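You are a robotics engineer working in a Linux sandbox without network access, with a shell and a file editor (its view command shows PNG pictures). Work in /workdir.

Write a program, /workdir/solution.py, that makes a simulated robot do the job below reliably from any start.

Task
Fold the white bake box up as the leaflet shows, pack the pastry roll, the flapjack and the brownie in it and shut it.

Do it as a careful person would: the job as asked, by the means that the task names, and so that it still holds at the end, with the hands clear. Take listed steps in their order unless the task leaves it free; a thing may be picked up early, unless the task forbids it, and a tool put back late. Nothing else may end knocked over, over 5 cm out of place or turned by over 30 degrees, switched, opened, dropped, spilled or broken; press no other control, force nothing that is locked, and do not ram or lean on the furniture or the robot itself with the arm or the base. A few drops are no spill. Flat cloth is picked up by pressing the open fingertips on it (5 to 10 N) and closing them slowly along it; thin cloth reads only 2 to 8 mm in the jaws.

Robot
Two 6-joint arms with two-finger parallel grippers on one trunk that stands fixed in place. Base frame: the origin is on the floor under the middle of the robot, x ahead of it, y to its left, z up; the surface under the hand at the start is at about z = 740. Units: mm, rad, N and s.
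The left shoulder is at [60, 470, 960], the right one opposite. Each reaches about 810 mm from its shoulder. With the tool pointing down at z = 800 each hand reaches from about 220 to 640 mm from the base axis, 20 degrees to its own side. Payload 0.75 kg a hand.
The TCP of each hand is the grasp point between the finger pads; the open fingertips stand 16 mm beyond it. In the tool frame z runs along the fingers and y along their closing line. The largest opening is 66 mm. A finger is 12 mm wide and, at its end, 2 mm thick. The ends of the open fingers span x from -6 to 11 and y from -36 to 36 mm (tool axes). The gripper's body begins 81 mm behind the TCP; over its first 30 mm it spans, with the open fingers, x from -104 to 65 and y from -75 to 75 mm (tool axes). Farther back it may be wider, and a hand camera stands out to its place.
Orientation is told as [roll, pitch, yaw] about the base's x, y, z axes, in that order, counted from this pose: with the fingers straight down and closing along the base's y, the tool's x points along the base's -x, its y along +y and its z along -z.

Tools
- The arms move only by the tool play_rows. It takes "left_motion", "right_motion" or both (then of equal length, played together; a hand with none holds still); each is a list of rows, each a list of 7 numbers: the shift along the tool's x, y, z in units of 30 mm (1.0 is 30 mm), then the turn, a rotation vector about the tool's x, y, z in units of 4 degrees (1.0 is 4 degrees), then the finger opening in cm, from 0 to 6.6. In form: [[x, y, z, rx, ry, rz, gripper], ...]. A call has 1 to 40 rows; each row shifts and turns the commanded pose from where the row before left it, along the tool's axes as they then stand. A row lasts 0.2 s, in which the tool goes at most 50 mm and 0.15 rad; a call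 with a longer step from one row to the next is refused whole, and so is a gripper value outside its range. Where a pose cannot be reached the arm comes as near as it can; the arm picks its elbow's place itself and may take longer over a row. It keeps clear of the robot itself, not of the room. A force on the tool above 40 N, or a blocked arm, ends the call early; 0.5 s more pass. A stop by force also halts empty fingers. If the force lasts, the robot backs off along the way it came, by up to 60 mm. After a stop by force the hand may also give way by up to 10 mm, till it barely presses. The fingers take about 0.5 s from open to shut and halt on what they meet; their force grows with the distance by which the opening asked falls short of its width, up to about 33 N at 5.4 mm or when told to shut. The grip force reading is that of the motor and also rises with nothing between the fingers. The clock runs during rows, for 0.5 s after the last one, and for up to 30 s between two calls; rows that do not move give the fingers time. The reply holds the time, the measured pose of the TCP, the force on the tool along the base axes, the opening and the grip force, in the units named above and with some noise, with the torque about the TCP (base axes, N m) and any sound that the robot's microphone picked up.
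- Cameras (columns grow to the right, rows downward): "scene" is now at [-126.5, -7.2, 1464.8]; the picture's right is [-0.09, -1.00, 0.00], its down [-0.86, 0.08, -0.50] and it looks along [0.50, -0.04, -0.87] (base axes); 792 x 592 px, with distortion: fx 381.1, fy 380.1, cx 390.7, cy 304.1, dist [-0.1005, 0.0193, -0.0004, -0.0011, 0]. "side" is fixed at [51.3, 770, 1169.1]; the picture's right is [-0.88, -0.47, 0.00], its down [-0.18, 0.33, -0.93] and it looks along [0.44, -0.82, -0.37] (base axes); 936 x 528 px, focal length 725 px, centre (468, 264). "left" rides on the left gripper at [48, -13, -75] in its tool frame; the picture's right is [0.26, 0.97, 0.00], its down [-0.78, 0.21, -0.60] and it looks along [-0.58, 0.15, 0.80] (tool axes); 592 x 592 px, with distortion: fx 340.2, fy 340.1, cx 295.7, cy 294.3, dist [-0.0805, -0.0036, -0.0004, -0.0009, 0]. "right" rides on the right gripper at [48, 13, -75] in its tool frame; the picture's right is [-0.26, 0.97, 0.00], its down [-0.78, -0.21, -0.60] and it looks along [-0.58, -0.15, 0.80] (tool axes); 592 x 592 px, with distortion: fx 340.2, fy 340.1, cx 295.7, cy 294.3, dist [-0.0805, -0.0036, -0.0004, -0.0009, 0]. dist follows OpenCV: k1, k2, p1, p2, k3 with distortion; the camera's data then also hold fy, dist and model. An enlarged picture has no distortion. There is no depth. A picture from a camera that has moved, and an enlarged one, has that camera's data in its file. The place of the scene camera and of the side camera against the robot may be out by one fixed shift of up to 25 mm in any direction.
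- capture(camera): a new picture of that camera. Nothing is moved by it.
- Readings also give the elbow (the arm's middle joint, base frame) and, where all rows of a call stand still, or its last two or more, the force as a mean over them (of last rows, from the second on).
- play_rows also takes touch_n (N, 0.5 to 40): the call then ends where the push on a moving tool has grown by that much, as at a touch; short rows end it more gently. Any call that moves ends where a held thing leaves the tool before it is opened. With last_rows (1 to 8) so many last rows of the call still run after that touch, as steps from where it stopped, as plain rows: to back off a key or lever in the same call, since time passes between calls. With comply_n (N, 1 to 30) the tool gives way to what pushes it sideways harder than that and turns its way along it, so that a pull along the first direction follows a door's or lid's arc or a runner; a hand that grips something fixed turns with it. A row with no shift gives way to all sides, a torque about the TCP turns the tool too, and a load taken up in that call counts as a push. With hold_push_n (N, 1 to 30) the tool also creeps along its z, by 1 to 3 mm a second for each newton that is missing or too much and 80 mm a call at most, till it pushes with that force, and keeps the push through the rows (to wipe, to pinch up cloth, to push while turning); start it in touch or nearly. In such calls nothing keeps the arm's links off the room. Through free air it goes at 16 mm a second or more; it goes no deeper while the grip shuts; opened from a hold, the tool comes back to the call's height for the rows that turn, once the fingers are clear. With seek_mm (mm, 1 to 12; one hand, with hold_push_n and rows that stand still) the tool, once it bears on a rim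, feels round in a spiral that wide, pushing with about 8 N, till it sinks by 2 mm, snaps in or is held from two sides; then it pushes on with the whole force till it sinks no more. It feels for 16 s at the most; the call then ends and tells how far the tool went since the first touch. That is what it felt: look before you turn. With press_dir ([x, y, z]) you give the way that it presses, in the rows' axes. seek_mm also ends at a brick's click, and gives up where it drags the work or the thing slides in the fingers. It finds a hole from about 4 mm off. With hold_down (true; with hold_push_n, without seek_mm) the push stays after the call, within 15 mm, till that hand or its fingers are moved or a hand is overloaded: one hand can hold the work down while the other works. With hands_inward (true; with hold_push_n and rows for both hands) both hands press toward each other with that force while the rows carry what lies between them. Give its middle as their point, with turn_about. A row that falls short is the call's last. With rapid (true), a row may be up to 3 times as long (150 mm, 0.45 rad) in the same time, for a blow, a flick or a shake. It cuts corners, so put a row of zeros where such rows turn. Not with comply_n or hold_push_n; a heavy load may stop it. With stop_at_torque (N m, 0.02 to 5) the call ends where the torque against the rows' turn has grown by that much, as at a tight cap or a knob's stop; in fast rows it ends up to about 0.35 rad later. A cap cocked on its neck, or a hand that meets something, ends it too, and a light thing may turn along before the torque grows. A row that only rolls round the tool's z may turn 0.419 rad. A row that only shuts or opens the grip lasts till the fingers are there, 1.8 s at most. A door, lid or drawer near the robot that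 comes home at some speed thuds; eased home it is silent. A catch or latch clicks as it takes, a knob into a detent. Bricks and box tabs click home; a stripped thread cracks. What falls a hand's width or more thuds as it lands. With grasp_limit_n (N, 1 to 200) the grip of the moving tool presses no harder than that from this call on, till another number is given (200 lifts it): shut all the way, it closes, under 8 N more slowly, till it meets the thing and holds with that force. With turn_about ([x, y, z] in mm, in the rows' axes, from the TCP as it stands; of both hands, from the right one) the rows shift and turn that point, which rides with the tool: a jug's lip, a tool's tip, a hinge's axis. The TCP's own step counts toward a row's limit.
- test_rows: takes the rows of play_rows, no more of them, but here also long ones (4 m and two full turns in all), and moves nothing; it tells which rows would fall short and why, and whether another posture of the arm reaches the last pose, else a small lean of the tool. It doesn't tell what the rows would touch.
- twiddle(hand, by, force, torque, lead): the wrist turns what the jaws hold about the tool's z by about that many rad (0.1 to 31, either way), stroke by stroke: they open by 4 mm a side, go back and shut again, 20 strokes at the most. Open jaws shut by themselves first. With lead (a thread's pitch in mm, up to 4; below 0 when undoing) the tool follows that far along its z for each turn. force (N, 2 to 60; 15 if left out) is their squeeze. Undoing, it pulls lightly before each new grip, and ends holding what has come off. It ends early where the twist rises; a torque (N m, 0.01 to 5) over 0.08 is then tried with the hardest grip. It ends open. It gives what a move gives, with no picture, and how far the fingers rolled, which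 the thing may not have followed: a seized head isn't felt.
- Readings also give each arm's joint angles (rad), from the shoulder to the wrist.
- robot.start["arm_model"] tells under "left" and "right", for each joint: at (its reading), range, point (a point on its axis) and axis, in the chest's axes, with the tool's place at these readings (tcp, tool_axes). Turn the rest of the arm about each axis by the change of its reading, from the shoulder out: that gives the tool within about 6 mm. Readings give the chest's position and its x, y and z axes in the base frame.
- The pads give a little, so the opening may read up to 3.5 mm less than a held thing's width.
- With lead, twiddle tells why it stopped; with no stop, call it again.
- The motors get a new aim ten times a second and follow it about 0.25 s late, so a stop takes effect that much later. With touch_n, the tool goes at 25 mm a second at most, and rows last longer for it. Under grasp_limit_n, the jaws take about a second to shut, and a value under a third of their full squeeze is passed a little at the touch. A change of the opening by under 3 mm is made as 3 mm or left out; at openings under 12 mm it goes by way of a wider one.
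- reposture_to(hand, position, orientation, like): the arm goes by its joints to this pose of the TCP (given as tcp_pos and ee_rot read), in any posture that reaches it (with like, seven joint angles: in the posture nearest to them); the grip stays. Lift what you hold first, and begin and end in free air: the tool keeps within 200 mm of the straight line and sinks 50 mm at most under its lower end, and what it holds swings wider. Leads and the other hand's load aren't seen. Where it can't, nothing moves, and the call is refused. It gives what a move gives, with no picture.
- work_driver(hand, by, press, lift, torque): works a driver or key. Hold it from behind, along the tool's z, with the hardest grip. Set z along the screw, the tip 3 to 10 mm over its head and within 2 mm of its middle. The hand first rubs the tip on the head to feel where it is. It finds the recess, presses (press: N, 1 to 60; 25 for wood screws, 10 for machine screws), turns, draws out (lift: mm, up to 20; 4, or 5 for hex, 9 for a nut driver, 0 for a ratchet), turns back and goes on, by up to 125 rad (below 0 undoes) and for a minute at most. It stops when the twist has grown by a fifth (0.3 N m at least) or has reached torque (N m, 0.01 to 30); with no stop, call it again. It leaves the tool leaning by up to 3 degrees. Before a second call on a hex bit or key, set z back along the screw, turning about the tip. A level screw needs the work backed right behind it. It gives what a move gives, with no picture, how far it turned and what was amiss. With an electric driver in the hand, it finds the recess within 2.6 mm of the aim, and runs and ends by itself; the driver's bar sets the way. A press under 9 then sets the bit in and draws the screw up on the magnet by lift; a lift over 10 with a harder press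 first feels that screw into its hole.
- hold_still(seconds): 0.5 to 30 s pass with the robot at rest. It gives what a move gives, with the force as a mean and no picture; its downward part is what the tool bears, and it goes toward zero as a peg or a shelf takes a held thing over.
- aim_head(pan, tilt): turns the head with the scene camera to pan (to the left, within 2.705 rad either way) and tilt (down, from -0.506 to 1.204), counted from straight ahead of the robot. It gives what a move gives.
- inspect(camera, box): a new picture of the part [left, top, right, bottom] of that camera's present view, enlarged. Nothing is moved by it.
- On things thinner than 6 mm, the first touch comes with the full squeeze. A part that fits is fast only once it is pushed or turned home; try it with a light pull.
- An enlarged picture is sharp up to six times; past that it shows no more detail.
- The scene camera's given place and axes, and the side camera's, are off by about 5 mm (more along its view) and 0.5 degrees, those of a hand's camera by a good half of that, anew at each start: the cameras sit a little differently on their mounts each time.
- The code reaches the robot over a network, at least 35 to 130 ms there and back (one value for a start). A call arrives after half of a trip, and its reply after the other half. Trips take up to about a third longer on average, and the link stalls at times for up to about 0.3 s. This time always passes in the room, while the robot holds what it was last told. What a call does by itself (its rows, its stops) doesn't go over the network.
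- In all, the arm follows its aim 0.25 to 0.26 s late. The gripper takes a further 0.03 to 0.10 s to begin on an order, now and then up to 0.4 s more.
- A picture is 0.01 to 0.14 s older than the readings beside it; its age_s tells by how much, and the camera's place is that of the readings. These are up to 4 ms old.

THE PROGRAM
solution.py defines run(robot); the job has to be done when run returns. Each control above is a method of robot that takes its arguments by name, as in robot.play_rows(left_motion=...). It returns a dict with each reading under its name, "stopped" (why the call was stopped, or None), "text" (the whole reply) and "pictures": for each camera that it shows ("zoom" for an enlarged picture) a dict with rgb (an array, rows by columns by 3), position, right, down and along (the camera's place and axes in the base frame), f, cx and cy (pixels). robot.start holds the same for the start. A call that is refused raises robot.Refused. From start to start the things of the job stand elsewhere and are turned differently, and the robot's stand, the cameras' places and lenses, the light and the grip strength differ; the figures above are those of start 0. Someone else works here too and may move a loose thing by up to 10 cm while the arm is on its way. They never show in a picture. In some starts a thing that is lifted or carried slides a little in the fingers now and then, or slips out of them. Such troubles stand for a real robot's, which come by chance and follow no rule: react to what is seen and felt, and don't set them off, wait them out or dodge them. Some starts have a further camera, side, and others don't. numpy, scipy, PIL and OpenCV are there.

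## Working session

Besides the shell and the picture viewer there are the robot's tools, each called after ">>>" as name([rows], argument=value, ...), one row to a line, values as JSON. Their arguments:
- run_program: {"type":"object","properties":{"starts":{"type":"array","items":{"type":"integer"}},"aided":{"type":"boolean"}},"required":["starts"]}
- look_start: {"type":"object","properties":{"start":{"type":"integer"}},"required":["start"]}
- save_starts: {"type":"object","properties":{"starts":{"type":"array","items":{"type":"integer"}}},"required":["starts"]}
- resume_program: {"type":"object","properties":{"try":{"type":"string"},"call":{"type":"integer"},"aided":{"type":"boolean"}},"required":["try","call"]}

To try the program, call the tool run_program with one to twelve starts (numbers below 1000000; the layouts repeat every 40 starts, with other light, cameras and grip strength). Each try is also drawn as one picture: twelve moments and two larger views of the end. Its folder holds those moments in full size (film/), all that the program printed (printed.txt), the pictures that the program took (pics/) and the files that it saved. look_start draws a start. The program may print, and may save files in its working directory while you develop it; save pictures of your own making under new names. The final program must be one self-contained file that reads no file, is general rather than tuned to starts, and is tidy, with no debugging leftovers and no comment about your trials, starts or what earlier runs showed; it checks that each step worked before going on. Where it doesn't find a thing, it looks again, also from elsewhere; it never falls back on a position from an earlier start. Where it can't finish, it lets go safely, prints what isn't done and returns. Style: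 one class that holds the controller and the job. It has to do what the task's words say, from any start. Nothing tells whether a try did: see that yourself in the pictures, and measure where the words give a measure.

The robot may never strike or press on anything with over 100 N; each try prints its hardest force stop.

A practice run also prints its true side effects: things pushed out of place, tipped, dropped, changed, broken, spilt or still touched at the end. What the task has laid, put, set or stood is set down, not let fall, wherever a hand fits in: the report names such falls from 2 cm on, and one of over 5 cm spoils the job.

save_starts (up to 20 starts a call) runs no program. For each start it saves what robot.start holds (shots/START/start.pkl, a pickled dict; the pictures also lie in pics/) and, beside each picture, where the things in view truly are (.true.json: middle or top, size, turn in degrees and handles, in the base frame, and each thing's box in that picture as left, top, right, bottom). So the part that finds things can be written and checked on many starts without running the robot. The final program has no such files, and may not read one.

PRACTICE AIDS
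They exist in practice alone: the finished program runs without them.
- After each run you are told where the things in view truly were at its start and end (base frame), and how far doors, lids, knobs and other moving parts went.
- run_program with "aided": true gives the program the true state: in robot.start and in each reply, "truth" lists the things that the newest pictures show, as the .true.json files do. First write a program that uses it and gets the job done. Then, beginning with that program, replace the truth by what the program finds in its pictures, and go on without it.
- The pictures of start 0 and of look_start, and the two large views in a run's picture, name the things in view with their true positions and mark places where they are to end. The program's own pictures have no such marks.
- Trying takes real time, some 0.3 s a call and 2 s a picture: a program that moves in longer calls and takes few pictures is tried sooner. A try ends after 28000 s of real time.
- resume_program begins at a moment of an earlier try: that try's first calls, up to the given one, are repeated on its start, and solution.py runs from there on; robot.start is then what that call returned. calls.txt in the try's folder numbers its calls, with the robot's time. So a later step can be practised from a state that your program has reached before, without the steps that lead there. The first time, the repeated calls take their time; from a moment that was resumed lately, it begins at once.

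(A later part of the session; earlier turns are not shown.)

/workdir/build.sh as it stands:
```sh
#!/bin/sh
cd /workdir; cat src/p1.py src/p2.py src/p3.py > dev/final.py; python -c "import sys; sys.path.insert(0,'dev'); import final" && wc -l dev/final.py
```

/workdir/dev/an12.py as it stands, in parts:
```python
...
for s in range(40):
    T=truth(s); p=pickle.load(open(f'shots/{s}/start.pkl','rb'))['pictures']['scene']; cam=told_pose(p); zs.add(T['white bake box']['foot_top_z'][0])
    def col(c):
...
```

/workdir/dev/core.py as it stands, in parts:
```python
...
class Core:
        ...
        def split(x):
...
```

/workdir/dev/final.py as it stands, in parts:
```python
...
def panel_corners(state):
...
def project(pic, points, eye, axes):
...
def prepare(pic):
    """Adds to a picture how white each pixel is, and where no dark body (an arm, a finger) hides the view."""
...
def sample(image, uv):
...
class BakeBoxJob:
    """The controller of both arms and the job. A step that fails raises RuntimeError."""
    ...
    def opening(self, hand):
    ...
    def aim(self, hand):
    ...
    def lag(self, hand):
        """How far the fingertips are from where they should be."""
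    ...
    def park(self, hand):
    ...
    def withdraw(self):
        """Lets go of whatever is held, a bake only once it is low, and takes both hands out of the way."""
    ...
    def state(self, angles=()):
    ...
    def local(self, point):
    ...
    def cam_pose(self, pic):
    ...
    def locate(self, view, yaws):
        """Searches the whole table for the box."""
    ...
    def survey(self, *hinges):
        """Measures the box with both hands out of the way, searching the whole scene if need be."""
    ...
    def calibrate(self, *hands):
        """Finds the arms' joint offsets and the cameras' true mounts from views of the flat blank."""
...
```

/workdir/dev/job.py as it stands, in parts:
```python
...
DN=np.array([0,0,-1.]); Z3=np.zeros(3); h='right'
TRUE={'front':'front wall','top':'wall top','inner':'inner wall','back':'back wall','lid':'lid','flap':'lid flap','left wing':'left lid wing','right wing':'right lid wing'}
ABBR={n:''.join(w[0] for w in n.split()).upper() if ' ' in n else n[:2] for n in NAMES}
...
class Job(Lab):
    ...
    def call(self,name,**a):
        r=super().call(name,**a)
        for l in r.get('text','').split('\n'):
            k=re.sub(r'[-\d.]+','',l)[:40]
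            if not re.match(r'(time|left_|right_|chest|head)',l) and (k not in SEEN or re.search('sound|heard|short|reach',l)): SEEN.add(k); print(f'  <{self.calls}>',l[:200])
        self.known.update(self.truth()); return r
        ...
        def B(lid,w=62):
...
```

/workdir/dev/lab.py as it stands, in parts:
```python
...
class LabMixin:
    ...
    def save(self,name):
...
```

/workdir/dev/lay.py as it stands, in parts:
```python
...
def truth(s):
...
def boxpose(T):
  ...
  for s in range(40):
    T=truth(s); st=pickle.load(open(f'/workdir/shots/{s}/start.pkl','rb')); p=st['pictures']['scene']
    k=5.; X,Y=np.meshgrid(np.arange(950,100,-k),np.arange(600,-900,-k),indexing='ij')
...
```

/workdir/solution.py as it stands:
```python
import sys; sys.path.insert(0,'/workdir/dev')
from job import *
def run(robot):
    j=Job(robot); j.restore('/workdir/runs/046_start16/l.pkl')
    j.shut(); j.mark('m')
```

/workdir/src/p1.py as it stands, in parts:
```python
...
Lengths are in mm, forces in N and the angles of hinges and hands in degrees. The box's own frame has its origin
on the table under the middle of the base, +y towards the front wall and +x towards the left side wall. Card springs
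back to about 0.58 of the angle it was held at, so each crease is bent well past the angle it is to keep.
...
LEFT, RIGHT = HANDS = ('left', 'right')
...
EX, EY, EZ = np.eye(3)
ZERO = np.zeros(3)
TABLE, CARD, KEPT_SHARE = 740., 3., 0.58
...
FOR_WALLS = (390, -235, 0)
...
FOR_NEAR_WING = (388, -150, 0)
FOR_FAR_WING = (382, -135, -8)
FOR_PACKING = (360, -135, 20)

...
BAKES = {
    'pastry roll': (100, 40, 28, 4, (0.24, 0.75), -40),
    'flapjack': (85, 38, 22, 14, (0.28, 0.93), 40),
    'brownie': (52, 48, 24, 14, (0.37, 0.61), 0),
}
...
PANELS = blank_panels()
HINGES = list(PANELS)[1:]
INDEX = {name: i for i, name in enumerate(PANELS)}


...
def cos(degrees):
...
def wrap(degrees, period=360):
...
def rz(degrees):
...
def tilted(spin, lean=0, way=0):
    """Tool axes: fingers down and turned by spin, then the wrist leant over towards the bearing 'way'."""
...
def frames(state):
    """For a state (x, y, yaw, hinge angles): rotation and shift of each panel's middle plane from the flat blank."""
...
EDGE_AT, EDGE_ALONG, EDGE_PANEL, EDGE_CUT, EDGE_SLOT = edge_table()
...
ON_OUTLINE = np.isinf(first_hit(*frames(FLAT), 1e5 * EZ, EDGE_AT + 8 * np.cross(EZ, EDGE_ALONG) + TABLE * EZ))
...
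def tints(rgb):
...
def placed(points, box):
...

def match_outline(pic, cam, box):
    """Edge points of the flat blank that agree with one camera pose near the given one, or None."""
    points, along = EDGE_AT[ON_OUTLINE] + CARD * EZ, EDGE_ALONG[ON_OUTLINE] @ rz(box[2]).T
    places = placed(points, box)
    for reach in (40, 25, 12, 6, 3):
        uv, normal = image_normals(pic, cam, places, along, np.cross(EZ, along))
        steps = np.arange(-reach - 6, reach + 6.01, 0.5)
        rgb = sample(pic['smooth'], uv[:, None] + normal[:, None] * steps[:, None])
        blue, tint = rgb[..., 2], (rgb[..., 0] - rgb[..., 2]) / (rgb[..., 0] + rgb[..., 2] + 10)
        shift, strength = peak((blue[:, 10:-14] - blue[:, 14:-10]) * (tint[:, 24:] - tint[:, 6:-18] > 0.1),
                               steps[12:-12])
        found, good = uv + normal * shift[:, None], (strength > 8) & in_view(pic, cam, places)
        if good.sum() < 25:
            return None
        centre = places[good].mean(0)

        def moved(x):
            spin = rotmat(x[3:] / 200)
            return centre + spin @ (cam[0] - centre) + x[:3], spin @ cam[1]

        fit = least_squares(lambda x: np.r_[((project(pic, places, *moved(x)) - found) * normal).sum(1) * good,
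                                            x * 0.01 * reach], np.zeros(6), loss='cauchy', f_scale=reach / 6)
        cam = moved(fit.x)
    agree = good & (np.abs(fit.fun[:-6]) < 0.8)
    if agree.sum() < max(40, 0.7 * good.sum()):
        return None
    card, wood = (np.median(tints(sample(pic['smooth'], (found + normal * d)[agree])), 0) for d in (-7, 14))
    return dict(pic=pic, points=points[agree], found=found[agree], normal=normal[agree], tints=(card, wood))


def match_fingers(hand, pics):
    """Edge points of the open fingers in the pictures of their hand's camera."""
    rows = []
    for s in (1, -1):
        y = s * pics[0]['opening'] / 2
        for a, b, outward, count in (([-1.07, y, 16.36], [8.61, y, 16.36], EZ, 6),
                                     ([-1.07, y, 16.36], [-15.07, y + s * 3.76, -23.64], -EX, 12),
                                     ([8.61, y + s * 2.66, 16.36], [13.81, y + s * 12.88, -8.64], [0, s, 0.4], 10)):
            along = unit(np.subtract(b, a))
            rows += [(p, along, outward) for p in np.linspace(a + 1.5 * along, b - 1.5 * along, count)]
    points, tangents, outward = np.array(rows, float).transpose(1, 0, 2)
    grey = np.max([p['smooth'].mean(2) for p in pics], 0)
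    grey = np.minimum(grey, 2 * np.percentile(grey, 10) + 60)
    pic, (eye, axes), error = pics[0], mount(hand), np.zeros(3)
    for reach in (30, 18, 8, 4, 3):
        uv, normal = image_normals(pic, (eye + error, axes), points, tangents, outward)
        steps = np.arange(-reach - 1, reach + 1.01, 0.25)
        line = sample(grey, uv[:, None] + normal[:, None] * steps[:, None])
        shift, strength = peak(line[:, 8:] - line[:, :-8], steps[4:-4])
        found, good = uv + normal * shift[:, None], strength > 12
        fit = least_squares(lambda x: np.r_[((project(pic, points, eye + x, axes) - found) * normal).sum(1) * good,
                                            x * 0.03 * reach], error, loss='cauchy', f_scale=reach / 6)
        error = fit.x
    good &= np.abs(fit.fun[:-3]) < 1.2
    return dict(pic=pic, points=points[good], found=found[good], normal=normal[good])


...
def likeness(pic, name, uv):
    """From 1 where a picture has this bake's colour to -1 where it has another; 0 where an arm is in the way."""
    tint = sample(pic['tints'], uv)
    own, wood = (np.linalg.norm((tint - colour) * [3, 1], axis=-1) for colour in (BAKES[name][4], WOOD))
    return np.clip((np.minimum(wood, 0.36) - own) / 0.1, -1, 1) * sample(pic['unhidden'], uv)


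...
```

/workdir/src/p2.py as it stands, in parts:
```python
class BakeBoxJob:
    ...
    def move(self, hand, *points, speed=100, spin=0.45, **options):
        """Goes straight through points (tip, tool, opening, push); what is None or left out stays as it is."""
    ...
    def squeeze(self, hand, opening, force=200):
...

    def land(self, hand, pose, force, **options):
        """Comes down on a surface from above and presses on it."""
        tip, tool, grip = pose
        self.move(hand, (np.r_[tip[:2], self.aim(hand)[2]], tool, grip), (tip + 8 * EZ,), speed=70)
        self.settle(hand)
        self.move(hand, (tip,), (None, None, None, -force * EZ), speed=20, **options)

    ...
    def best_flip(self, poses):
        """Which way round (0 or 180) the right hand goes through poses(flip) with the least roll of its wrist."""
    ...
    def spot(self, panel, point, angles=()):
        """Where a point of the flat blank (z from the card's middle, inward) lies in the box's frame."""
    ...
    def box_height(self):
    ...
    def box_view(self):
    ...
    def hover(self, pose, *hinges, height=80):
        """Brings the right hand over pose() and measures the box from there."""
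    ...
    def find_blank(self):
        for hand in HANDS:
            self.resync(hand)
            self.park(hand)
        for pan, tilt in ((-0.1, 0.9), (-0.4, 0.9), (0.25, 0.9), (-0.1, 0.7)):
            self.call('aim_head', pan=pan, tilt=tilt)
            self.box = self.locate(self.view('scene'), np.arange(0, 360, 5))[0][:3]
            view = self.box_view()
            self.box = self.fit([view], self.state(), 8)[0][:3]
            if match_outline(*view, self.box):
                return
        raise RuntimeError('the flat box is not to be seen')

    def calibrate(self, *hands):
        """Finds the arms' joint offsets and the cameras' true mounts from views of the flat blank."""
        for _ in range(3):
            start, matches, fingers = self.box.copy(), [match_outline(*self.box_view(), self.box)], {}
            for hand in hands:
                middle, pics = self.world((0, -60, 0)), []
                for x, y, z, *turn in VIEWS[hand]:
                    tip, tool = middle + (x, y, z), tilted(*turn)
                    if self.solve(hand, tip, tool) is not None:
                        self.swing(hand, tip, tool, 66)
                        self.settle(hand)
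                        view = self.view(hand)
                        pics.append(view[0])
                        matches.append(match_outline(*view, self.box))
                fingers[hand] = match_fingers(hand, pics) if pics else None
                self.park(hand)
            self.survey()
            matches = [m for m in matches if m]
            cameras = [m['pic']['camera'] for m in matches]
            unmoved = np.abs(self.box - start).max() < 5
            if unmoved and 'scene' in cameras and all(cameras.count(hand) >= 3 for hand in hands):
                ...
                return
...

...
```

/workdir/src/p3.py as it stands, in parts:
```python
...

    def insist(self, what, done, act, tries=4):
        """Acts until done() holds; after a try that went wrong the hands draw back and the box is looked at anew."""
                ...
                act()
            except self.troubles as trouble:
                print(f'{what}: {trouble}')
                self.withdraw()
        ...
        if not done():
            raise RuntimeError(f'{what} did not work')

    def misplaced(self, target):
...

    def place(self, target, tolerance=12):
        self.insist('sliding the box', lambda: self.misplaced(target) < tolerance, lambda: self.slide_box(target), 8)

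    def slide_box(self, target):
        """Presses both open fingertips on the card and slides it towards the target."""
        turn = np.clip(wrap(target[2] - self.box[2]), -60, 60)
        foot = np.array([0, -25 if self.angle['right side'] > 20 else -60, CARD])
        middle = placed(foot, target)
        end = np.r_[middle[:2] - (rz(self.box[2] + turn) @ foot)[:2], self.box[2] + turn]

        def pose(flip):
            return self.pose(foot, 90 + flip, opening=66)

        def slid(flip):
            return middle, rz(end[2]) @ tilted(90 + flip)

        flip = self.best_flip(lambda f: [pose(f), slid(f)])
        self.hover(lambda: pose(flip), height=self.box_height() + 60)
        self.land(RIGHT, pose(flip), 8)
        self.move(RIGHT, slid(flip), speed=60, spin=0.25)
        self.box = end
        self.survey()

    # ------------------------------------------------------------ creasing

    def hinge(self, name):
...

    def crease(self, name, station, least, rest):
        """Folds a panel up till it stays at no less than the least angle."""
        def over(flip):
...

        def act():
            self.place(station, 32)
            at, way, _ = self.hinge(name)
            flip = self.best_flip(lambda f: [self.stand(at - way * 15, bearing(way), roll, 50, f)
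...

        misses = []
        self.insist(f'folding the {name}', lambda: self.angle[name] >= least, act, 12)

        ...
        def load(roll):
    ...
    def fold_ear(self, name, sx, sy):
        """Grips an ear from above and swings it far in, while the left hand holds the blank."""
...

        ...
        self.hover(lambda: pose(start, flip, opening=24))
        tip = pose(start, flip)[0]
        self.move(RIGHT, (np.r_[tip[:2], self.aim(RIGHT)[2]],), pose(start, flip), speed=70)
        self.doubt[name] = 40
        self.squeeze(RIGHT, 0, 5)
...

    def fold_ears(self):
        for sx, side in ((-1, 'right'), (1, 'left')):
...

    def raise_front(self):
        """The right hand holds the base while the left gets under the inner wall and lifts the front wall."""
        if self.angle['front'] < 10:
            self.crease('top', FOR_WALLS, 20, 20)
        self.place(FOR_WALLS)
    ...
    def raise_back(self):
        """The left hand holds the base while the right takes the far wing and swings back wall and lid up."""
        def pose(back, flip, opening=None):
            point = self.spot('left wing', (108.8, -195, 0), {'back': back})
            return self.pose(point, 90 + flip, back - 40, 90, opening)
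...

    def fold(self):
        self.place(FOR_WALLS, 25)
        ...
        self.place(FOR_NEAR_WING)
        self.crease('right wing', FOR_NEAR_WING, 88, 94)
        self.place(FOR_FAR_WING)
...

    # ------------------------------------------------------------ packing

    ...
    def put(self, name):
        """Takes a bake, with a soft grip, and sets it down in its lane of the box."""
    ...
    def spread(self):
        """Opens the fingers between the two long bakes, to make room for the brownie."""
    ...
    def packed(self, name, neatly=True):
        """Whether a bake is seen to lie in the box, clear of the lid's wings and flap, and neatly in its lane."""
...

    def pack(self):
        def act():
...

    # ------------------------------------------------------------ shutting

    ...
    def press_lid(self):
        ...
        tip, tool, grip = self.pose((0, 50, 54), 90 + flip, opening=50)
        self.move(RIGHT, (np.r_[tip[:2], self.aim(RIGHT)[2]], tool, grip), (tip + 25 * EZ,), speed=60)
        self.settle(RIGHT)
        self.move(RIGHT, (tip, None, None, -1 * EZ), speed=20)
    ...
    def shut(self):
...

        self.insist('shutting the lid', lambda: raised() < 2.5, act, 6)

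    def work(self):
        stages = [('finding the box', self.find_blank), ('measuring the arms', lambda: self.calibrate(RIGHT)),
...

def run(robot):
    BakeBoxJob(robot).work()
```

```bash
cd /workdir; python - <<'EOF'
s=open('src/p3.py').read()
old=s[s.index("    def fold(self):"):s.index("    # ------------------------------------------------------------ packing")]
s=s.replace(old,'')
old=s[s.index("    def pack(self):"):s.index("    # ------------------------------------------------------------ shutting")]
s=s.replace(old,'''    def pack(self, name):
        def act():
            self.place(FOR_PACKING, 25)
            if name == 'brownie' and not self.packed(name, False):
                self.spread()
            self.put(name)
            self.survey()

        self.insist(lambda: self.packed(name), act, 6)

''')
old=s[s.index("    def work(self):"):s.index("def run(robot)")]
s=s.replace(old,'''    # ------------------------------------------------------------ the job

    def steps(self):
        return [
            ('find the flat box', self.find_blank),
            ('measure the right arm', lambda: self.calibrate(RIGHT)),
            ('slide the box within reach', lambda: self.place(FOR_WALLS, 25)),
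            ('measure both arms', lambda: self.calibrate(RIGHT, LEFT)),
            ('fold up the right side', lambda: self.crease('right side', FOR_WALLS, 80, 88)),
            ('fold up the left side', lambda: self.crease('left side', FOR_WALLS, 80, 88)),
            ('fold in the right ears', lambda: self.fold_ears('right', -1)),
            ('fold in the left ears', lambda: self.fold_ears('left', 1)),
            ('raise the front wall', lambda: self.insist(lambda: self.angle['front'] > 38, self.raise_front)),
            ('lock the front wall', lambda: self.insist(lambda: self.clicked, self.lock_front)),
            ('fold the right wing', lambda: self.crease('right wing', FOR_NEAR_WING, 88, 94)),
            ('fold the left wing', lambda: self.crease('left wing', FOR_FAR_WING, 88, 94)),
            ('fold the flap', lambda: self.crease('flap', FOR_FLAP, 50, 58)),
            ('raise the back wall', lambda: self.insist(lambda: self.angle['back'] > 24, self.raise_back)),
            *[(f'pack the {name}', lambda name=name: self.pack(name)) for name in BAKES],
            ('shut the lid', self.shut),
        ]

    def work(self):
        steps = self.steps()
        try:
            while steps:
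                steps[0][1]()
                print(f'done: {steps.pop(0)[0]}')
        except self.troubles as trouble:
            print(f'stopped, as {trouble}; not done: {", ".join(name for name, _ in steps)}')
            try:
                self.withdraw()
            except self.troubles as trouble:
                print(f'the hands could not be drawn back: {trouble}')


''')
s=s.replace("def insist(self, what, done, act, tries=4):","def insist(self, done, act, tries=4):")
s=s.replace("print(f'{what}: {trouble}')","print(f'trying again, as {trouble}')")
s=s.replace("raise RuntimeError(f'{what} did not work')","raise RuntimeError(f'{tries} tries did not do it')")
s=s.replace("self.insist('sliding the box', ","self.insist(").replace("self.insist(f'folding the {name}', ","self.insist(").replace("self.insist('shutting the lid', ","self.insist(")
old=s[s.index("    def fold_ears(self):"):s.index("    def raise_front")]
s=s.replace(old,'''    def fold_ears(self, side, sx):
        for name, sy in ((f'{side} front ear', 1), (f'{side} back ear', -1)):
            self.insist(lambda: self.angle[name] > 60, lambda: self.fold_ear(name, sx, sy))
        self.park(LEFT)

''')
s=s.replace("            self.place(station, 32)\n","            self.place(station, 32 if rounds else 12)\n            rounds.append(name)\n").replace("        misses = []\n","        rounds, misses = [], []\n")
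open('src/p3.py','w').write(s)
s=open('src/p1.py').read()
s=s.replace("FOR_PACKING =","FOR_FLAP = (372, -135, -8)\nFOR_PACKING =")
open('src/p1.py','w').write(s)
EOF
./build.sh
cat > dev/wrap.py <<'EOF'
"""Development wrapper: logs estimates against the truth, saves marks to resume from."""
import sys, pickle, time, traceback, os
sys.path.insert(0,'/workdir/dev')
from final import *
import final
np.set_printoptions(precision=0,suppress=True,linewidth=200)
TRUE={'front':'front wall','top':'wall top','inner':'inner wall','back':'back wall','lid':'lid','flap':'lid flap','left wing':'left lid wing','right wing':'right lid wing'}
ABBR={n:''.join(w[0] for w in n.split()).upper() if ' ' in n else n[:2] for n in HINGES}
def fmt(v): return ','.join(f'{x:.0f}' for x in v)
class Lab(BakeBoxJob):
    first=0; until=99; verbose=()
    def __init__(self,robot):
        super().__init__(robot); self.calls=0; self.known={}; self.shown={}; self.step=0; self.file=open('log.txt','w'); self.looks=[]; self.depth=[]; self.pending=[]
    def note(self,s): print(f'[{self.calls}] {s}',file=self.file,flush=True)
    def call(self,name,**a):
        self.calls+=1
        try: r=super().call(name,**a)
        except self.robot.Refused as e: self.note(f'REFUSED {name} {str(e)[:200]}'); raise
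        self.known.update({t['name']:t for t in r.get('truth',[])})
        for l in r.get('text','').split('\n'):
            if re.search('heard|short|reach',l): self.note('  <> '+l[:200])
        if r.get('stopped'): self.note('  STOP '+str(r['stopped'])[:200])
        return r
    def tang(self,n):
        t=self.known.get('white bake box '+TRUE.get(n,n)); return np.nan if t is None else t['now']
    def true_box(self):
        T={t['name']:t for t in self.last.get('truth',[])}
        if 'white bake box' not in T: return None
        b=T['white bake box']; A=[(0,0)]; B=[b['centre'][:2]]
        for k,v in {'right side':(-91.5,0),'left side':(91.5,0),'front wall':(0,74),'back wall':(0,-74)}.items():
            if 'white bake box '+k in T: A.append(v); B.append(T['white bake box '+k]['pivot'][:2])
        A=np.array(A,float);B=np.array(B,float); a=A-A.mean(0); bb=B-B.mean(0)
        yaw=np.degrees(np.arctan2((a[:,0]*bb[:,1]-a[:,1]*bb[:,0]).sum(),(a*bb).sum())) if len(A)>1 else b['yaw']-180
        return np.array([*(B.mean(0)-rz(yaw)[:2,:2]@A.mean(0)),yaw+wrap(b['yaw']-yaw,180)/2])
    def say(self,tag,*hands,every=False):
        s=tag+':'; b=self.true_box()
        if b is not None:
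            d=self.box-b; s+=f" box {fmt(b)} err {d[0]:.0f},{d[1]:.0f},{wrap(d[2]):.1f}"+(f" TILT{self.known['white bake box']['tilt']}" if self.known['white bake box']['tilt'] else '')
        else: s+=f' est {fmt(self.box)}'
        for n in HINGES:
            t,e=self.tang(n),self.angle[n]
            if np.isnan(t):
                if abs(e-self.shown.get(n,0))>1.5: s+=f' {ABBR[n]}({e:.0f})'; self.shown[n]=e
            elif abs(t-self.shown.get(n,0))>1.5 or (not hands and abs(t-e)>4) or (every and abs(t)>1):
                s+=f" {ABBR[n]}{t:.0f}"+(f"({e:.0f})" if not hands and abs(t-e)>1.5 else ''); self.shown[n]=t
        for h in hands:
            s+=f" | {h[0]} {fmt(self.local(self.aim(h)))} lag {fmt(self.lag(h)@rz(self.box[2]))} w{self.opening(h):.0f} g{self.last[h+'_finger_force']:.0f}"
        self.note(s)
    def play(self,hand,steps,**o):
        try: super().play(hand,steps,**o)
        finally:
            f=sys._getframe(1); names=[]
            while f and len(names)<3: names.append(f.f_code.co_name); f=f.f_back
            if 'settle' not in names: self.say('    ~'+'<'.join(n for n in names if n not in('move','inner','play')),hand)
    def view(self,camera,*a):
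        v=super().view(camera,*a)
        self.pending.append(({k:x for k,x in v[0].items() if k not in('white','clear','smooth','rgb')},v[1],cv2.imencode('.png',v[0]['rgb'])[1])); self.pending=self.pending[-3:]
        return v
    def fit(self,views,state,slack):
        r=super().fit(views,state,slack); self.shares=getattr(self,'shares',[])+[r[2]]; return r
    def look(self,*hinges,hand=None):
        self.pending=[]; self.shares=[]; before=self.state(); doubt=dict(self.doubt)
        ok=super().look(*hinges,hand=hand)
        self.say(f"  look{'' if ok else ' FAILED'} {' '.join(ABBR[h] for h in hinges)} {(hand or '')[:1]} {'/'.join(f'{s:.2f}'[1:] if s<.995 else '1' for s in self.shares)}")
        b=self.true_box()
        pickle.dump(dict(views=self.pending,before=before,doubt=doubt,hinges=hinges,hand=hand,after=self.state(),ok=ok,true=np.r_[self.box if b is None else b,[self.tang(n) for n in HINGES]]),open(f'look{self.calls}.pkl','wb'))
        return ok
    def colour_view(self,camera,*zoom):
        v=super().colour_view(camera,*zoom)
        pickle.dump(dict(view=self.pending[-1],tints=self.tints[camera],truth={n:self.known.get(n) for n in BAKES},state=self.state(),bakes=self.bakes),open(f'colour{self.calls}.pkl','wb'))
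        return v
    def find_bakes(self,wanted):
        try: super().find_bakes(wanted)
        finally:
            s='  bakes'
            for n,p in self.bakes.items():
                s+=f' {n[:2]} {fmt(self.local(placed(ZERO,p))[:2])},{wrap(p[2]-self.box[2]-90,180):.0f}'; t=self.known.get(n)
                if t: s+=f" (err {fmt(p[:2]-t['centre'][:2])},{wrap(p[2]-t['yaw'],90 if n=='brownie' else 180):.0f}"+(f" tilt {t['tilt']}" if t['tilt']>3 else '')+')'
            self.note(s)
    def adjust(self,matches,fingers):
        super().adjust(matches,fingers)
        self.note('  calib '+' '.join(f"{m['pic']['camera'][0]}{len(m['points'])}" for m in matches)+' fingers '+str([len(f['points']) for f in fingers.values()]))
        for h in fingers: self.note(f"   {h} off {np.round(np.degrees(self.offset[h]),1).tolist()} cam {np.round(self.cam_error[h][:3],1).tolist()}")
        self.say(f"   scene {fmt(self.cam_error['scene'][:3])}")
    def mark(self):
        d={k:v for k,v in self.__dict__.items() if k not in('robot','file','troubles','pending','first','until')}
        d['last']={k:v for k,v in self.last.items() if k!='pictures'}
        d['scene']=self.scene and {k:v for k,v in self.scene.items() if k not in('white','clear','smooth','tints','unhidden')}
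        if d['scene']: d['scene']['rgb']=np.zeros(self.scene['rgb'].shape[:2]+(0,),np.uint8)
        pickle.dump(d,open(f'mark{self.calls}.pkl','wb'))
    def restore(self,run,call):
        import glob
        self.__dict__.update(pickle.load(open(glob.glob(f'/workdir/runs/{run}*/mark{call}.pkl')[0],'rb'))); self.first=self.step
    def insist(self,done,act,tries=4):
        def logged():
            self.mark(); self.note(f'* try ({getattr(act,"__qualname__","").replace("BakeBoxJob.","").split(".")[0]})')
            try: act()
            except self.troubles as e: self.note(f'TROUBLE {e}'); raise
        return super().insist(done,logged,tries)
    def steps(self):
        def logged(k,name,f):
            def g():
                self.step=k; self.mark(); self.note(f"=== {k} {name} t={self.last['time']:.0f}"); f(); self.say('= end',every=True)
            return name,g
        return [logged(k,*s) for k,s in enumerate(super().steps()) if self.first<=k<=self.until]
def go(robot,resume=None,until=99,cls=Lab):
    j=cls(robot)
    if resume: j.restore(*resume)
    j.until=until
    final.print=lambda s:None if s.startswith('done') else print(f'[{j.calls}]',s)
    try: j.work()
    except Exception: traceback.print_exc(file=sys.stdout)
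    print('ended at step',j.step,'call',j.calls,'time',j.last['time'])
EOF
cat > go.sh <<'EOF'
#!/bin/sh
# go.sh [args of go]: dev solution
cd /workdir; ./build.sh >/dev/null || exit 1
printf "import sys; sys.path.insert(0,'/workdir/dev')\nfrom wrap import *\ndef run(robot):\n    go(robot$1)\n" > solution.py
EOF
cat > lg <<'EOF'
#!/bin/sh
# lg RUN [from] [to] [v]: log lines between calls; v also shows moves
f=$(ls -d /workdir/runs/$1* | tail -1)/log.txt
awk -v a=${2:-0} -v b=${3:-99999} -v v=${4:-q} '{n=substr($1,2)+0; if(n>=a&&n<=b&&(v=="v"||index($0,"    ~")==0)) print}' $f | sed 's/   */ /g'
EOF
chmod +x go.sh lg; ./go.sh ",until=5"; cat solution.py
```

```text
1523 dev/final.py
import sys; sys.path.insert(0,'/workdir/dev')
from wrap import *
def run(robot):
    go(robot,until=5)
```

>>> run_program(starts=[7], aided=true)

```text
start 7: the program ran to its end; ended at 464 s after 196 calls; force stops 0; side effects: none; picture: runs/050_start7/film.png
truly, at the start (base frame, mm): white bake box middle [437.0, -79.0, 741.0], turned 153.0 degrees; pastry roll middle [352.0, 209.0, 758.0], turned 114.0 degrees; white bake box inside top [436.0, -80.0, 743.0], turned 153.0 degrees; flapjack middle [422.0, 235.0, 755.0], turned 105.0 degrees; brownie middle [495.0, 262.0, 756.0], turned 118.0 degrees; white bake box right side middle [333.0, -26.0, 741.0], turned to 0.0 degrees (shut 90.0, open 0.0); white bake box right back ear middle [288.0, -114.0, 741.0], turned to 0.0 degrees (shut 90.0, open 0.0); white bake box back wall middle [392.0, -168.0, 741.0], turned to -0.0 degrees (shut 90.0, open 0.0); baking sheet middle [422.0, 235.0, 744.0], turned 110.0 degrees; white bake box right front ear middle [378.0, 63.0, 741.0], turned to -0.0 degrees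 (shut 90.0, open 0.0); white bake box right lid wing middle [252.0, -206.0, 741.0], turned to 0.0 degrees (shut 90.0, open 0.0); white bake box front wall middle [482.0, 10.0, 741.0], turned to -0.0 degrees (shut 90.0, open 0.0); white bake box lid middle [349.0, -252.0, 741.0], turned to 0.0 degrees (shut 90.0, open 0.0); white bake box wall top middle [495.0, 36.0, 741.0], turned to -0.0 degrees (shut 90.0, open 0.0); white bake box left side middle [541.0, -132.0, 741.0], turned to 0.0 degrees (shut 90.0, open 0.0); white bake box left back ear middle [496.0, -220.0, 741.0], turned to 0.0 degrees (shut 90.0, open 0.0)
truly, at the end (base frame, mm): white bake box middle [409.0, -233.0, 742.0], turned 168.0 degrees; pastry roll middle [352.0, 209.0, 758.0], turned 114.0 degrees; white bake box inside top [408.0, -234.0, 743.0], turned 168.0 degrees; flapjack middle [422.0, 235.0, 755.0], turned 105.0 degrees; brownie middle [495.0, 262.0, 756.0], turned 118.0 degrees; white bake box lid flap middle [349.0, -511.0, 741.0], turned to 0.0 degrees (shut 90.0, open 0.0); white bake box lid middle [368.0, -423.0, 742.0], turned to -0.0 degrees (shut 90.0, open 0.0); white bake box right lid wing middle [263.0, -403.0, 742.0], turned to 0.1 degrees (shut 90.0, open 0.0); white bake box left lid wing middle [471.0, -448.0, 742.0], turned to 0.1 degrees (shut 90.0, open 0.0); orange t-shirt middle [584.0, 554.0, 775.0], its own corners (two of the hem, then the upper outer ends) [[644.0, 578.0, 741.0], [593.0, 531.0, 741.0], [478.0, 565.0, 741.0], [560.0, 593.0, 741.0]], the middle of its top edge [568.0, 575.0, 817.0], 17% lying open; white bake box back wall middle [388.0, -330.0, 742.0], turned to 0.0 degrees (shut 90.0, open 0.0); white bake box right back ear middle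 [273.0, -305.0, 742.0], turned to 0.2 degrees (shut 90.0, open 0.0); white bake box left back ear middle [502.0, -354.0, 742.0], turned to 0.2 degrees (shut 90.0, open 0.0); baking sheet middle [422.0, 235.0, 744.0], turned 110.0 degrees; lens cloth middle [537.0, -776.0, 756.0], its own corners [[509.0, -702.0, 741.0], [517.0, -783.0, 741.0], [601.0, -892.0, 741.0], [479.0, -802.0, 741.0]], 24% lying open; white bake box right side middle [294.0, -208.0, 742.0], turned to 0.2 degrees (shut 90.0, open 0.0)
truly, parts that move: white bake box right side turns from 90 (shut) to 0 (open) degrees: 0 at the start, 0 to 0.2 on the way, 0.2 at the end; white bake box right back ear turns from 90 (shut) to 0 (open) degrees: 0 at the start, 0 to 0.2 on the way, 0.2 at the end; white bake box back wall turns from 90 (shut) to 0 (open) degrees: -0 at the start, -0 to 0.2 on the way, 0 at the end; white bake box right front ear turns from 90 (shut) to 0 (open) degrees: -0 at the start, -0 to -0 on the way, -0 at the end; white bake box right lid wing turns from 90 (shut) to 0 (open) degrees: 0 at the start, 0 to 0.1 on the way, 0.1 at the end; white bake box front wall turns from 90 (shut) to 0 (open) degrees: -0 at the start, -0 to 0.2 on the way, 0.1 at the end; white bake box lid turns from 90 (shut) to 0 (open) degrees: 0 at the start, -0.3 to 0 on the way, -0 at the end; white bake box wall top turns from 90 (shut) to 0 (open) degrees: -0 at the start, -0 to -0 on the way, 0 at the end
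[192] stopped, as 8 tries did not do it; not done: slide the box within reach, measure both arms, fold up the right side, fold up the left side
ended at step 2 call 196 time 463.8
```

```bash
cd /workdir; ./lg 050 0 100 v; ./lg 050 100 | grep -v try
```

```text
[0] === 0 find the flat box t=0
[3] ~swing<park<find_blank: box 437,-79,-27 err -47,-156,27.0 | l -70,735,210 lag 3,-0,2 w66 g0
[8] ~swing<park<find_blank: box 437,-79,-27 err -47,-156,27.0 | r -90,-325,210 lag 2,-1,3 w66 g0
[12] = end: box 437,-79,-27 err 10,-19,0.0
[12] === 1 measure the right arm t=32
[15] ~swing<calibrate<<lambda>: box 437,-79,-27 err 10,-20,0.1 | r -63,-69,190 lag -1,3,0 w66 g0
[20] ~swing<calibrate<<lambda>: box 437,-79,-27 err 10,-20,0.1 | r -71,-74,130 lag 1,1,1 w66 g0
[23] ~swing<calibrate<<lambda>: box 437,-79,-27 err 10,-20,0.1 | r -27,-74,140 lag 1,0,-0 w66 g0
[28] ~swing<calibrate<<lambda>: box 437,-79,-27 err 10,-20,0.1 | r -76,2,120 lag -0,3,1 w66 g0
[33] ~swing<calibrate<<lambda>: box 437,-79,-27 err 10,-20,0.1 | r -45,-16,150 lag -1,-2,0 w66 g0
[39] ~swing<calibrate<<lambda>: box 437,-79,-27 err 10,-20,0.1 | r -90,-16,100 lag 2,1,2 w66 g0
[43] ~swing<park<calibrate: box 437,-79,-27 err 10,-19,0.0 | r 78,-478,210 lag 1,1,-0 w66 g0
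[45] look .59/.56/.59/.56/.59: box 437,-79,-27 err 10,-19,0.0
[48] ~swing<calibrate<<lambda>: box 437,-79,-27 err 10,-20,0.1 | r -63,-69,190 lag -1,-2,-1 w66 g0
[52] ~swing<calibrate<<lambda>: box 437,-79,-27 err 10,-20,0.1 | r -71,-74,130 lag -1,-1,1 w66 g0
[56] ~swing<calibrate<<lambda>: box 437,-79,-27 err 10,-20,0.1 | r -27,-74,140 lag 1,-1,-1 w66 g0
[62] ~swing<calibrate<<lambda>: box 437,-79,-27 err 10,-20,0.1 | r -76,2,120 lag -0,-1,0 w66 g0
[65] ~swing<calibrate<<lambda>: box 437,-79,-27 err 10,-20,0.1 | r -45,-16,150 lag 0,-1,-1 w66 g0
[68] ~swing<calibrate<<lambda>: box 437,-79,-27 err 10,-20,0.1 | r -90,-16,100 lag 1,1,-0 w66 g0
[74] ~swing<park<calibrate: box 437,-79,-27 err 10,-19,0.0 | r 78,-478,210 lag 2,1,3 w66 g0
[76] look .59/.56/.59/.56/.59: box 437,-79,-27 err 10,-19,0.0
[76] calib s259 r128 r124 r117 r81 r103 r107 fingers [56]
[76] right off [0.0, 0.2, -0.1, -1.0, 1.2, 2.2] cam [0.5, 0.7, -3.3]
[76] scene -3,13,-10: box 437,-79,-27 err -3,-0,-0.2
[76] = end: box 437,-79,-27 err -3,-0,-0.2
[76] === 2 slide the box within reach t=193
[76] * try (place)
[78] ~swing<travel<hover: box 437,-79,-27 err -3,-1,-0.1 | r 0,-60,62 lag -0,1,-1 w66 g0
[80] look r 1/1: box 437,-79,-27 err -4,-1,-0.3
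[81] ~land<slide_box: box 437,-79,-27 err -4,-1,-0.3 | r -0,-60,11 lag -2,2,-3 w66 g0
[85] ~land<slide_box: box 437,-78,-27 err -5,-2,-0.4 | r -0,-60,3 lag -1,-3,-1 w66 g0
[86] ~slide_box<<lambda>: box 421,-194,-22 err 12,114,-5.6 | r 61,-210,3 lag -5,-1,-0 w66 g0
[87] ~rise<park: box 421,-194,-21 err -31,-41,21.2 | r -0,-60,27 lag -3,-1,1 w66 g0
[89] ~swing<park<survey: box 421,-194,-21 err -31,-41,21.2 | r -90,-325,210 lag 0,1,2 w66 g0
[91] look .08/1/1/1/1: box 421,-194,-21 err -4,-0,-0.4
[91] * try (place)
[93] ~swing<travel<hover: box 421,-194,-21 err -4,-0,-0.4 | r 0,-60,62 lag 0,-2,1 w66 g0
[95] look r .99/.99: box 421,-194,-21 err -5,-1,-0.6
[96] ~land<slide_box: box 421,-194,-21 err -5,-1,-0.6 | r -0,-60,11 lag -0,-1,2 w66 g0
[100] ~land<slide_box: box 421,-194,-21 err -5,-1,-0.6 | r -0,-60,3 lag -1,-2,-1 w66 g0
[106] look .14/1/1/1/1: box 416,-221,-19 err -4,-0,0.2
[110] look r 1/1: box 416,-221,-19 err -5,-1,-0.1
[121] look .14/1/1/1/1: box 414,-225,-18 err -3,-0,-0.1
[125] look r 1/1: box 414,-225,-18 err -5,-1,-0.3
[136] look .13/1/1/1/1: box 415,-226,-18 err -3,-1,-0.1
[140] look r 1/1: box 415,-226,-18 err -5,-1,-0.2
[151] look .15/1/1/1/1: box 416,-227,-18 err -4,0,0.3
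[155] look r 1/1: box 416,-227,-18 err -5,-1,-0.0
[166] look .14/1/1/1/1: box 409,-239,-14 err -3,0,-0.3
[170] look r 1/1: box 409,-239,-14 err -5,-1,-0.5
[178] look .14/1/1/1/1: box 408,-240,-14 err -4,-0,-0.1
[182] look r 1/1: box 408,-240,-14 err -5,-1,-0.3
[192] look .15/1/1/1/1: box 409,-233,-12 err -4,-0,-0.1
```

```bash
cd /workdir; cat > dev/t4.py <<'EOF'
import sys; sys.path.insert(0,'/workdir/dev')
import lay, pickle
from final import *
from PIL import Image
class R:
    class Refused(Exception): pass
tiles=[]
for s in range(40):
    st=pickle.load(open(f'shots/{s}/start.pkl','rb')); r=R(); r.start=st; j=BakeBoxJob(r)
    T=lay.truth(s); b=lay.boxpose(T)*[1,1,180/np.pi]
    pic=dict(st['pictures']['scene']); pic['camera']='scene'; view=prepare(pic),j.cam_pose(pic)
    state,_,share=j.locate(view,np.arange(0,360,5)); e=np.r_[state[:2]-b[:2],0]
    k=5.; X,Y=np.meshgrid(np.arange(950,100,-k),np.arange(400,-850,-k),indexing='ij')
    im=sample(pic['rgb'],project(pic,np.stack([X,Y,X*0+740],-1)+e,*view[1])); im=(255*np.clip(im/np.percentile(im,99.5),0,1)**0.7).astype(np.uint8).copy()
    px=lambda P:np.round(np.stack([(400-P[:,1])/k,(950-P[:,0])/k],1)).astype(np.int32)
    mask=np.zeros(im.shape[:2],np.uint8); t=np.array(FOR_WALLS,float); t[2]=b[2]+wrap(t[2]-b[2])
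    for u in np.linspace(0,1,30):
        for c in panel_corners(np.r_[b+u*(t-b),np.zeros(len(HINGES))]): cv2.fillPoly(mask,[px(c)],1)
    cv2.drawContours(im,cv2.findContours(mask,cv2.RETR_EXTERNAL,cv2.CHAIN_APPROX_NONE)[0],-1,(255,0,0),1)
    cv2.putText(im,str(s),(3,14),0,.5,(0,0,255),2); tiles.append(im)
Image.fromarray(np.vstack([np.hstack(tiles[i:i+6]+[tiles[0]*0]*(6-len(tiles[i:i+6]))) for i in range(0,40,6)])).save('v/a.png')
EOF
python dev/t4.py
```

```text
(no output)
```

View /workdir/v/a.png

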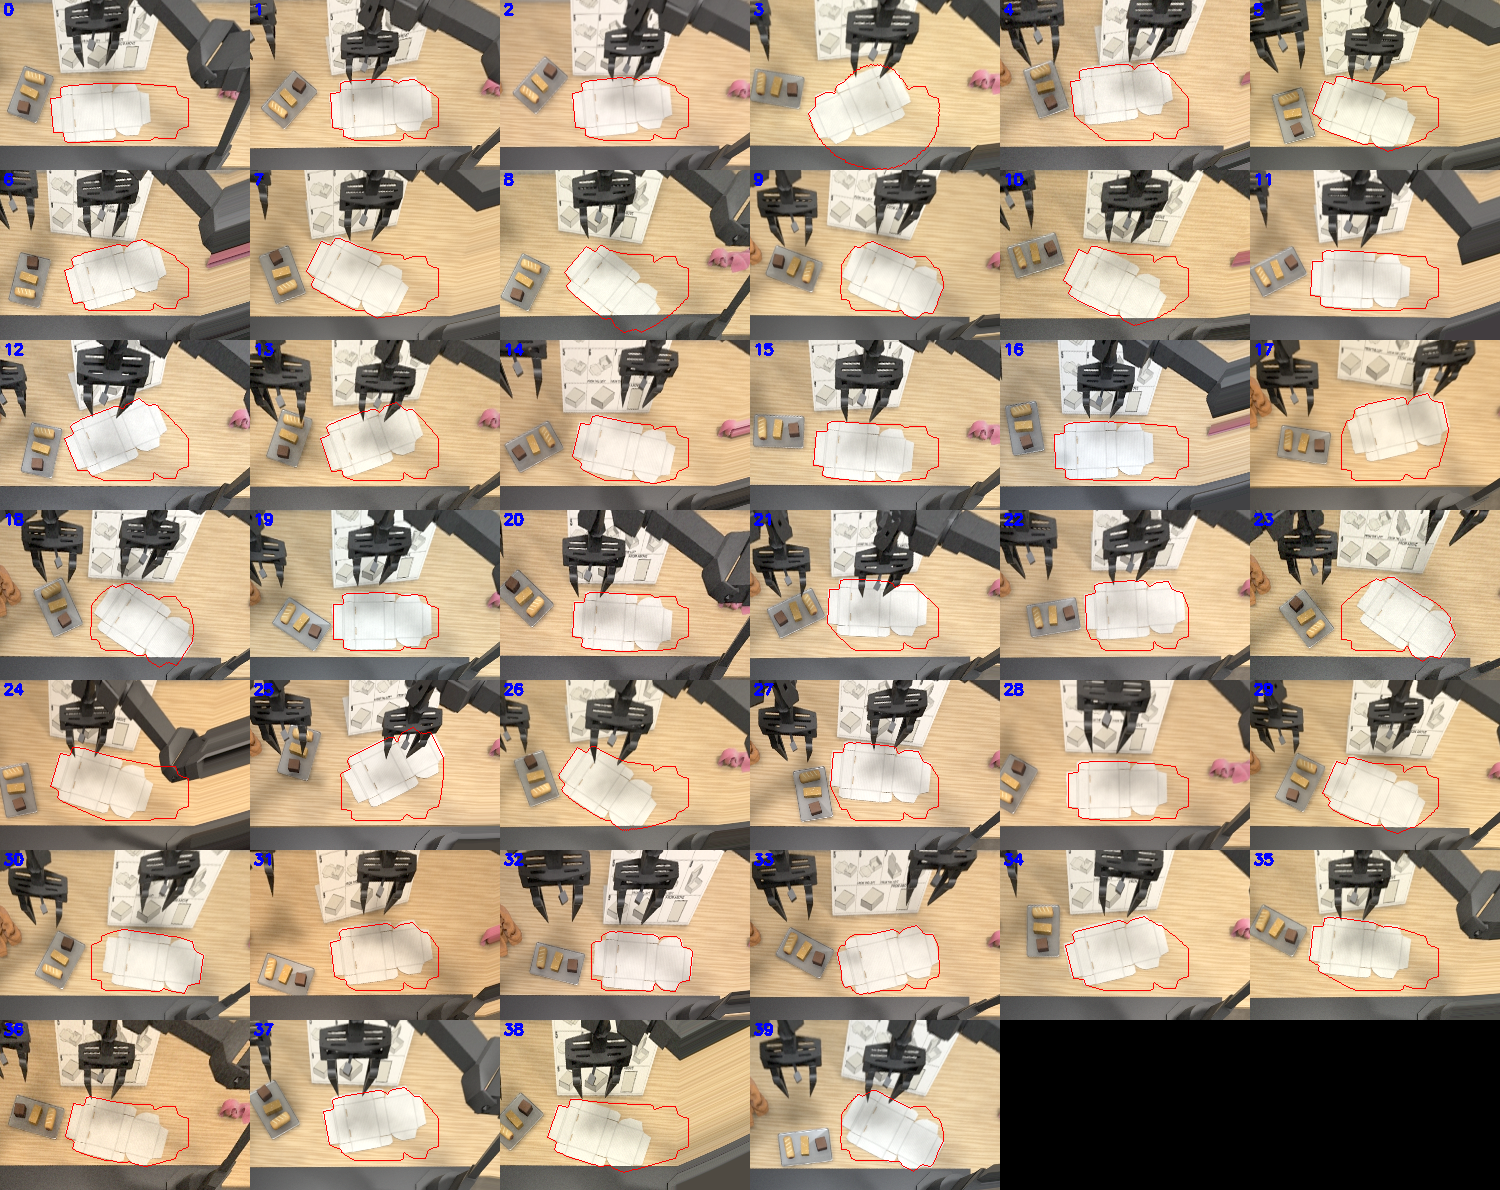

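```bash
cd /workdir; python - <<'EOF'
s=open('src/p1.py').read()
s=s.replace('''def match_outline(pic, cam, box):
    """Edge points of the flat blank that agree with one camera pose near the given one, or None."""
    points, along = EDGE_AT[ON_OUTLINE] + CARD * EZ, EDGE_ALONG[ON_OUTLINE] @ rz(box[2]).T
    places = placed(points, box)
''','''def match_outline(pic, cam, state):
    """Edge points of the panels lying flat that agree with one camera pose near the given one, or None."""
    flat = ON_OUTLINE & (frames(state)[0][EDGE_PANEL, 2, 2] > cos(3))
    points, along = EDGE_AT[flat] + CARD * EZ, EDGE_ALONG[flat] @ rz(state[2]).T
    places = placed(points, state)
''')
open('src/p1.py','w').write(s)
s=open('src/p2.py').read()
s=s.replace('''            if match_outline(*view, self.box):
                return
''','''            match = match_outline(*view, self.state())
            if match:
                self.box[2] = wrap(self.box[2])
                return self.adjust([match], {})
''')
s=s.replace("match_outline(*self.box_view(), self.box)","match_outline(*self.box_view(), self.state())").replace("match_outline(*view, self.box)","match_outline(*view, self.state())")
s=s.replace("unmoved = np.abs(self.box - start).max() < 5","unmoved = self.misplaced(start) < 6")
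open('src/p2.py','w').write(s)
s=open('src/p3.py').read()
old=s[s.index("    def place(self"):s.index("    # ------------------------------------------------------------ creasing")]
s=s.replace(old,'''    def place(self, target, tolerance=12):
        self.insist(lambda: self.misplaced(target) < tolerance, lambda: self.carry_box(target), 7)

    def carry_box(self, target):
        """Pinches a side wall that stands, the nearer if both do, and slides the box by it towards the target."""
        wall, sx = ('right side', -1) if self.angle['right side'] > 60 else ('left side', 1)
        turn = wrap(target[2] - self.box[2])
        end = np.array([*(target[:2] if abs(turn) < 80 else self.box[:2]), self.box[2] + np.clip(turn, -80, 80)])

        def pose(flip, box=None):
            box = self.box if box is None else box
            return placed(self.spot(wall, (sx * 121, 0, 0)), box), rz(box[2]) @ tilted(90 + flip), 22

        flip = self.best_flip(lambda f: [pose(f, box) for box in np.linspace(self.box, end, 4)])
        self.hover(lambda: pose(flip), height=max(85, self.box_height() + 25))
        self.descend(RIGHT, pose(flip))
        self.squeeze(RIGHT, 0, 15)
        if self.opening(RIGHT) < 0.9 or self.lag(RIGHT)[2] > 8:
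            raise RuntimeError('the wall is not between the fingers')
        self.move(RIGHT, *[pose(flip, box)[:2] for box in np.linspace(self.box, end, 4)[1:]], speed=80, spin=0.3)
        self.box = end
        self.squeeze(RIGHT, 22)
        self.survey()

''')
s=s.replace('''    def crease(self, name, station, least, rest):
        """Folds a panel up till it stays at no less than the least angle."""''','''    def crease(self, name, least, rest, station=None):
        """Folds a panel up, with the box at a station, till it stays at no less than the least angle."""''')
s=s.replace("            self.place(station, 32 if rounds else 12)\n","            if station:\n                self.place(station, 32 if rounds else 12)\n")
s=s.replace('''            ('slide the box within reach', lambda: self.place(FOR_WALLS, 25)),
''','''            ('fold up the nearer side', lambda: self.crease(self.nearer_side(), 80, 88)),
            ('slide the box within reach of both arms', lambda: self.place(FOR_WALLS)),
''')
s=s.replace('''            ('fold up the right side', lambda: self.crease('right side', FOR_WALLS, 80, 88)),
            ('fold up the left side', lambda: self.crease('left side', FOR_WALLS, 80, 88)),
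''','''            ('fold up the other side', lambda: self.crease(min(SIDES, key=self.angle.get), 80, 88, FOR_WALLS)),
''').replace("self.crease(self.nearer_side(), 80, 88)","self.crease(SIDES[int(cos(self.box[2]) < 0)], 80, 88)")
s=s.replace("self.crease('top', FOR_WALLS, 20, 20)","self.crease('top', 20, 20, FOR_WALLS)").replace("'right wing', FOR_NEAR_WING, 88, 94","'right wing', 88, 94, FOR_NEAR_WING").replace("'left wing', FOR_FAR_WING, 88, 94","'left wing', 88, 94, FOR_FAR_WING").replace("'flap', FOR_FLAP, 50, 58","'flap', 50, 58, FOR_FLAP")
s=s.replace('''        tip = pose(start, flip)[0]
        self.move(RIGHT, (np.r_[tip[:2], self.aim(RIGHT)[2]],), pose(start, flip), speed=70)
''','''        self.descend(RIGHT, pose(start, flip))
''')
s=s.replace('''        self.move(RIGHT, (np.r_[tip[:2], self.aim(RIGHT)[2]], tool, grip), (tip + 25 * EZ,), speed=60)
''','''        self.descend(RIGHT, (tip + 25 * EZ, tool, grip))
''')
open('src/p3.py','w').write(s)
s=open('src/p2.py').read()
s=s.replace('''    def land(self, hand, pose, force, **options):
        """Comes down on a surface from above and presses on it."""
        tip, tool, grip = pose
        self.move(hand, (np.r_[tip[:2], self.aim(hand)[2]], tool, grip), (tip + 8 * EZ,), speed=70)
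''','''    def descend(self, hand, pose):
        """Goes level to stand over a pose, then straight down to it."""
        self.move(hand, (np.r_[pose[0][:2], self.aim(hand)[2]], *pose[1:]), pose, speed=70)

    def land(self, hand, pose, force, **options):
        """Comes down on a surface from above and presses on it."""
        tip, tool, grip = pose
        self.descend(hand, (tip + 8 * EZ, tool, grip))
''')
open('src/p2.py','w').write(s)
s=open('src/p1.py').read()
s=s.replace("HINGES = list(PANELS)[1:]\n","HINGES = list(PANELS)[1:]\nSIDES = ('right side', 'left side')\n")
open('src/p1.py','w').write(s)
EOF
./go.sh ",until=7"
```

```text
(no output)
```

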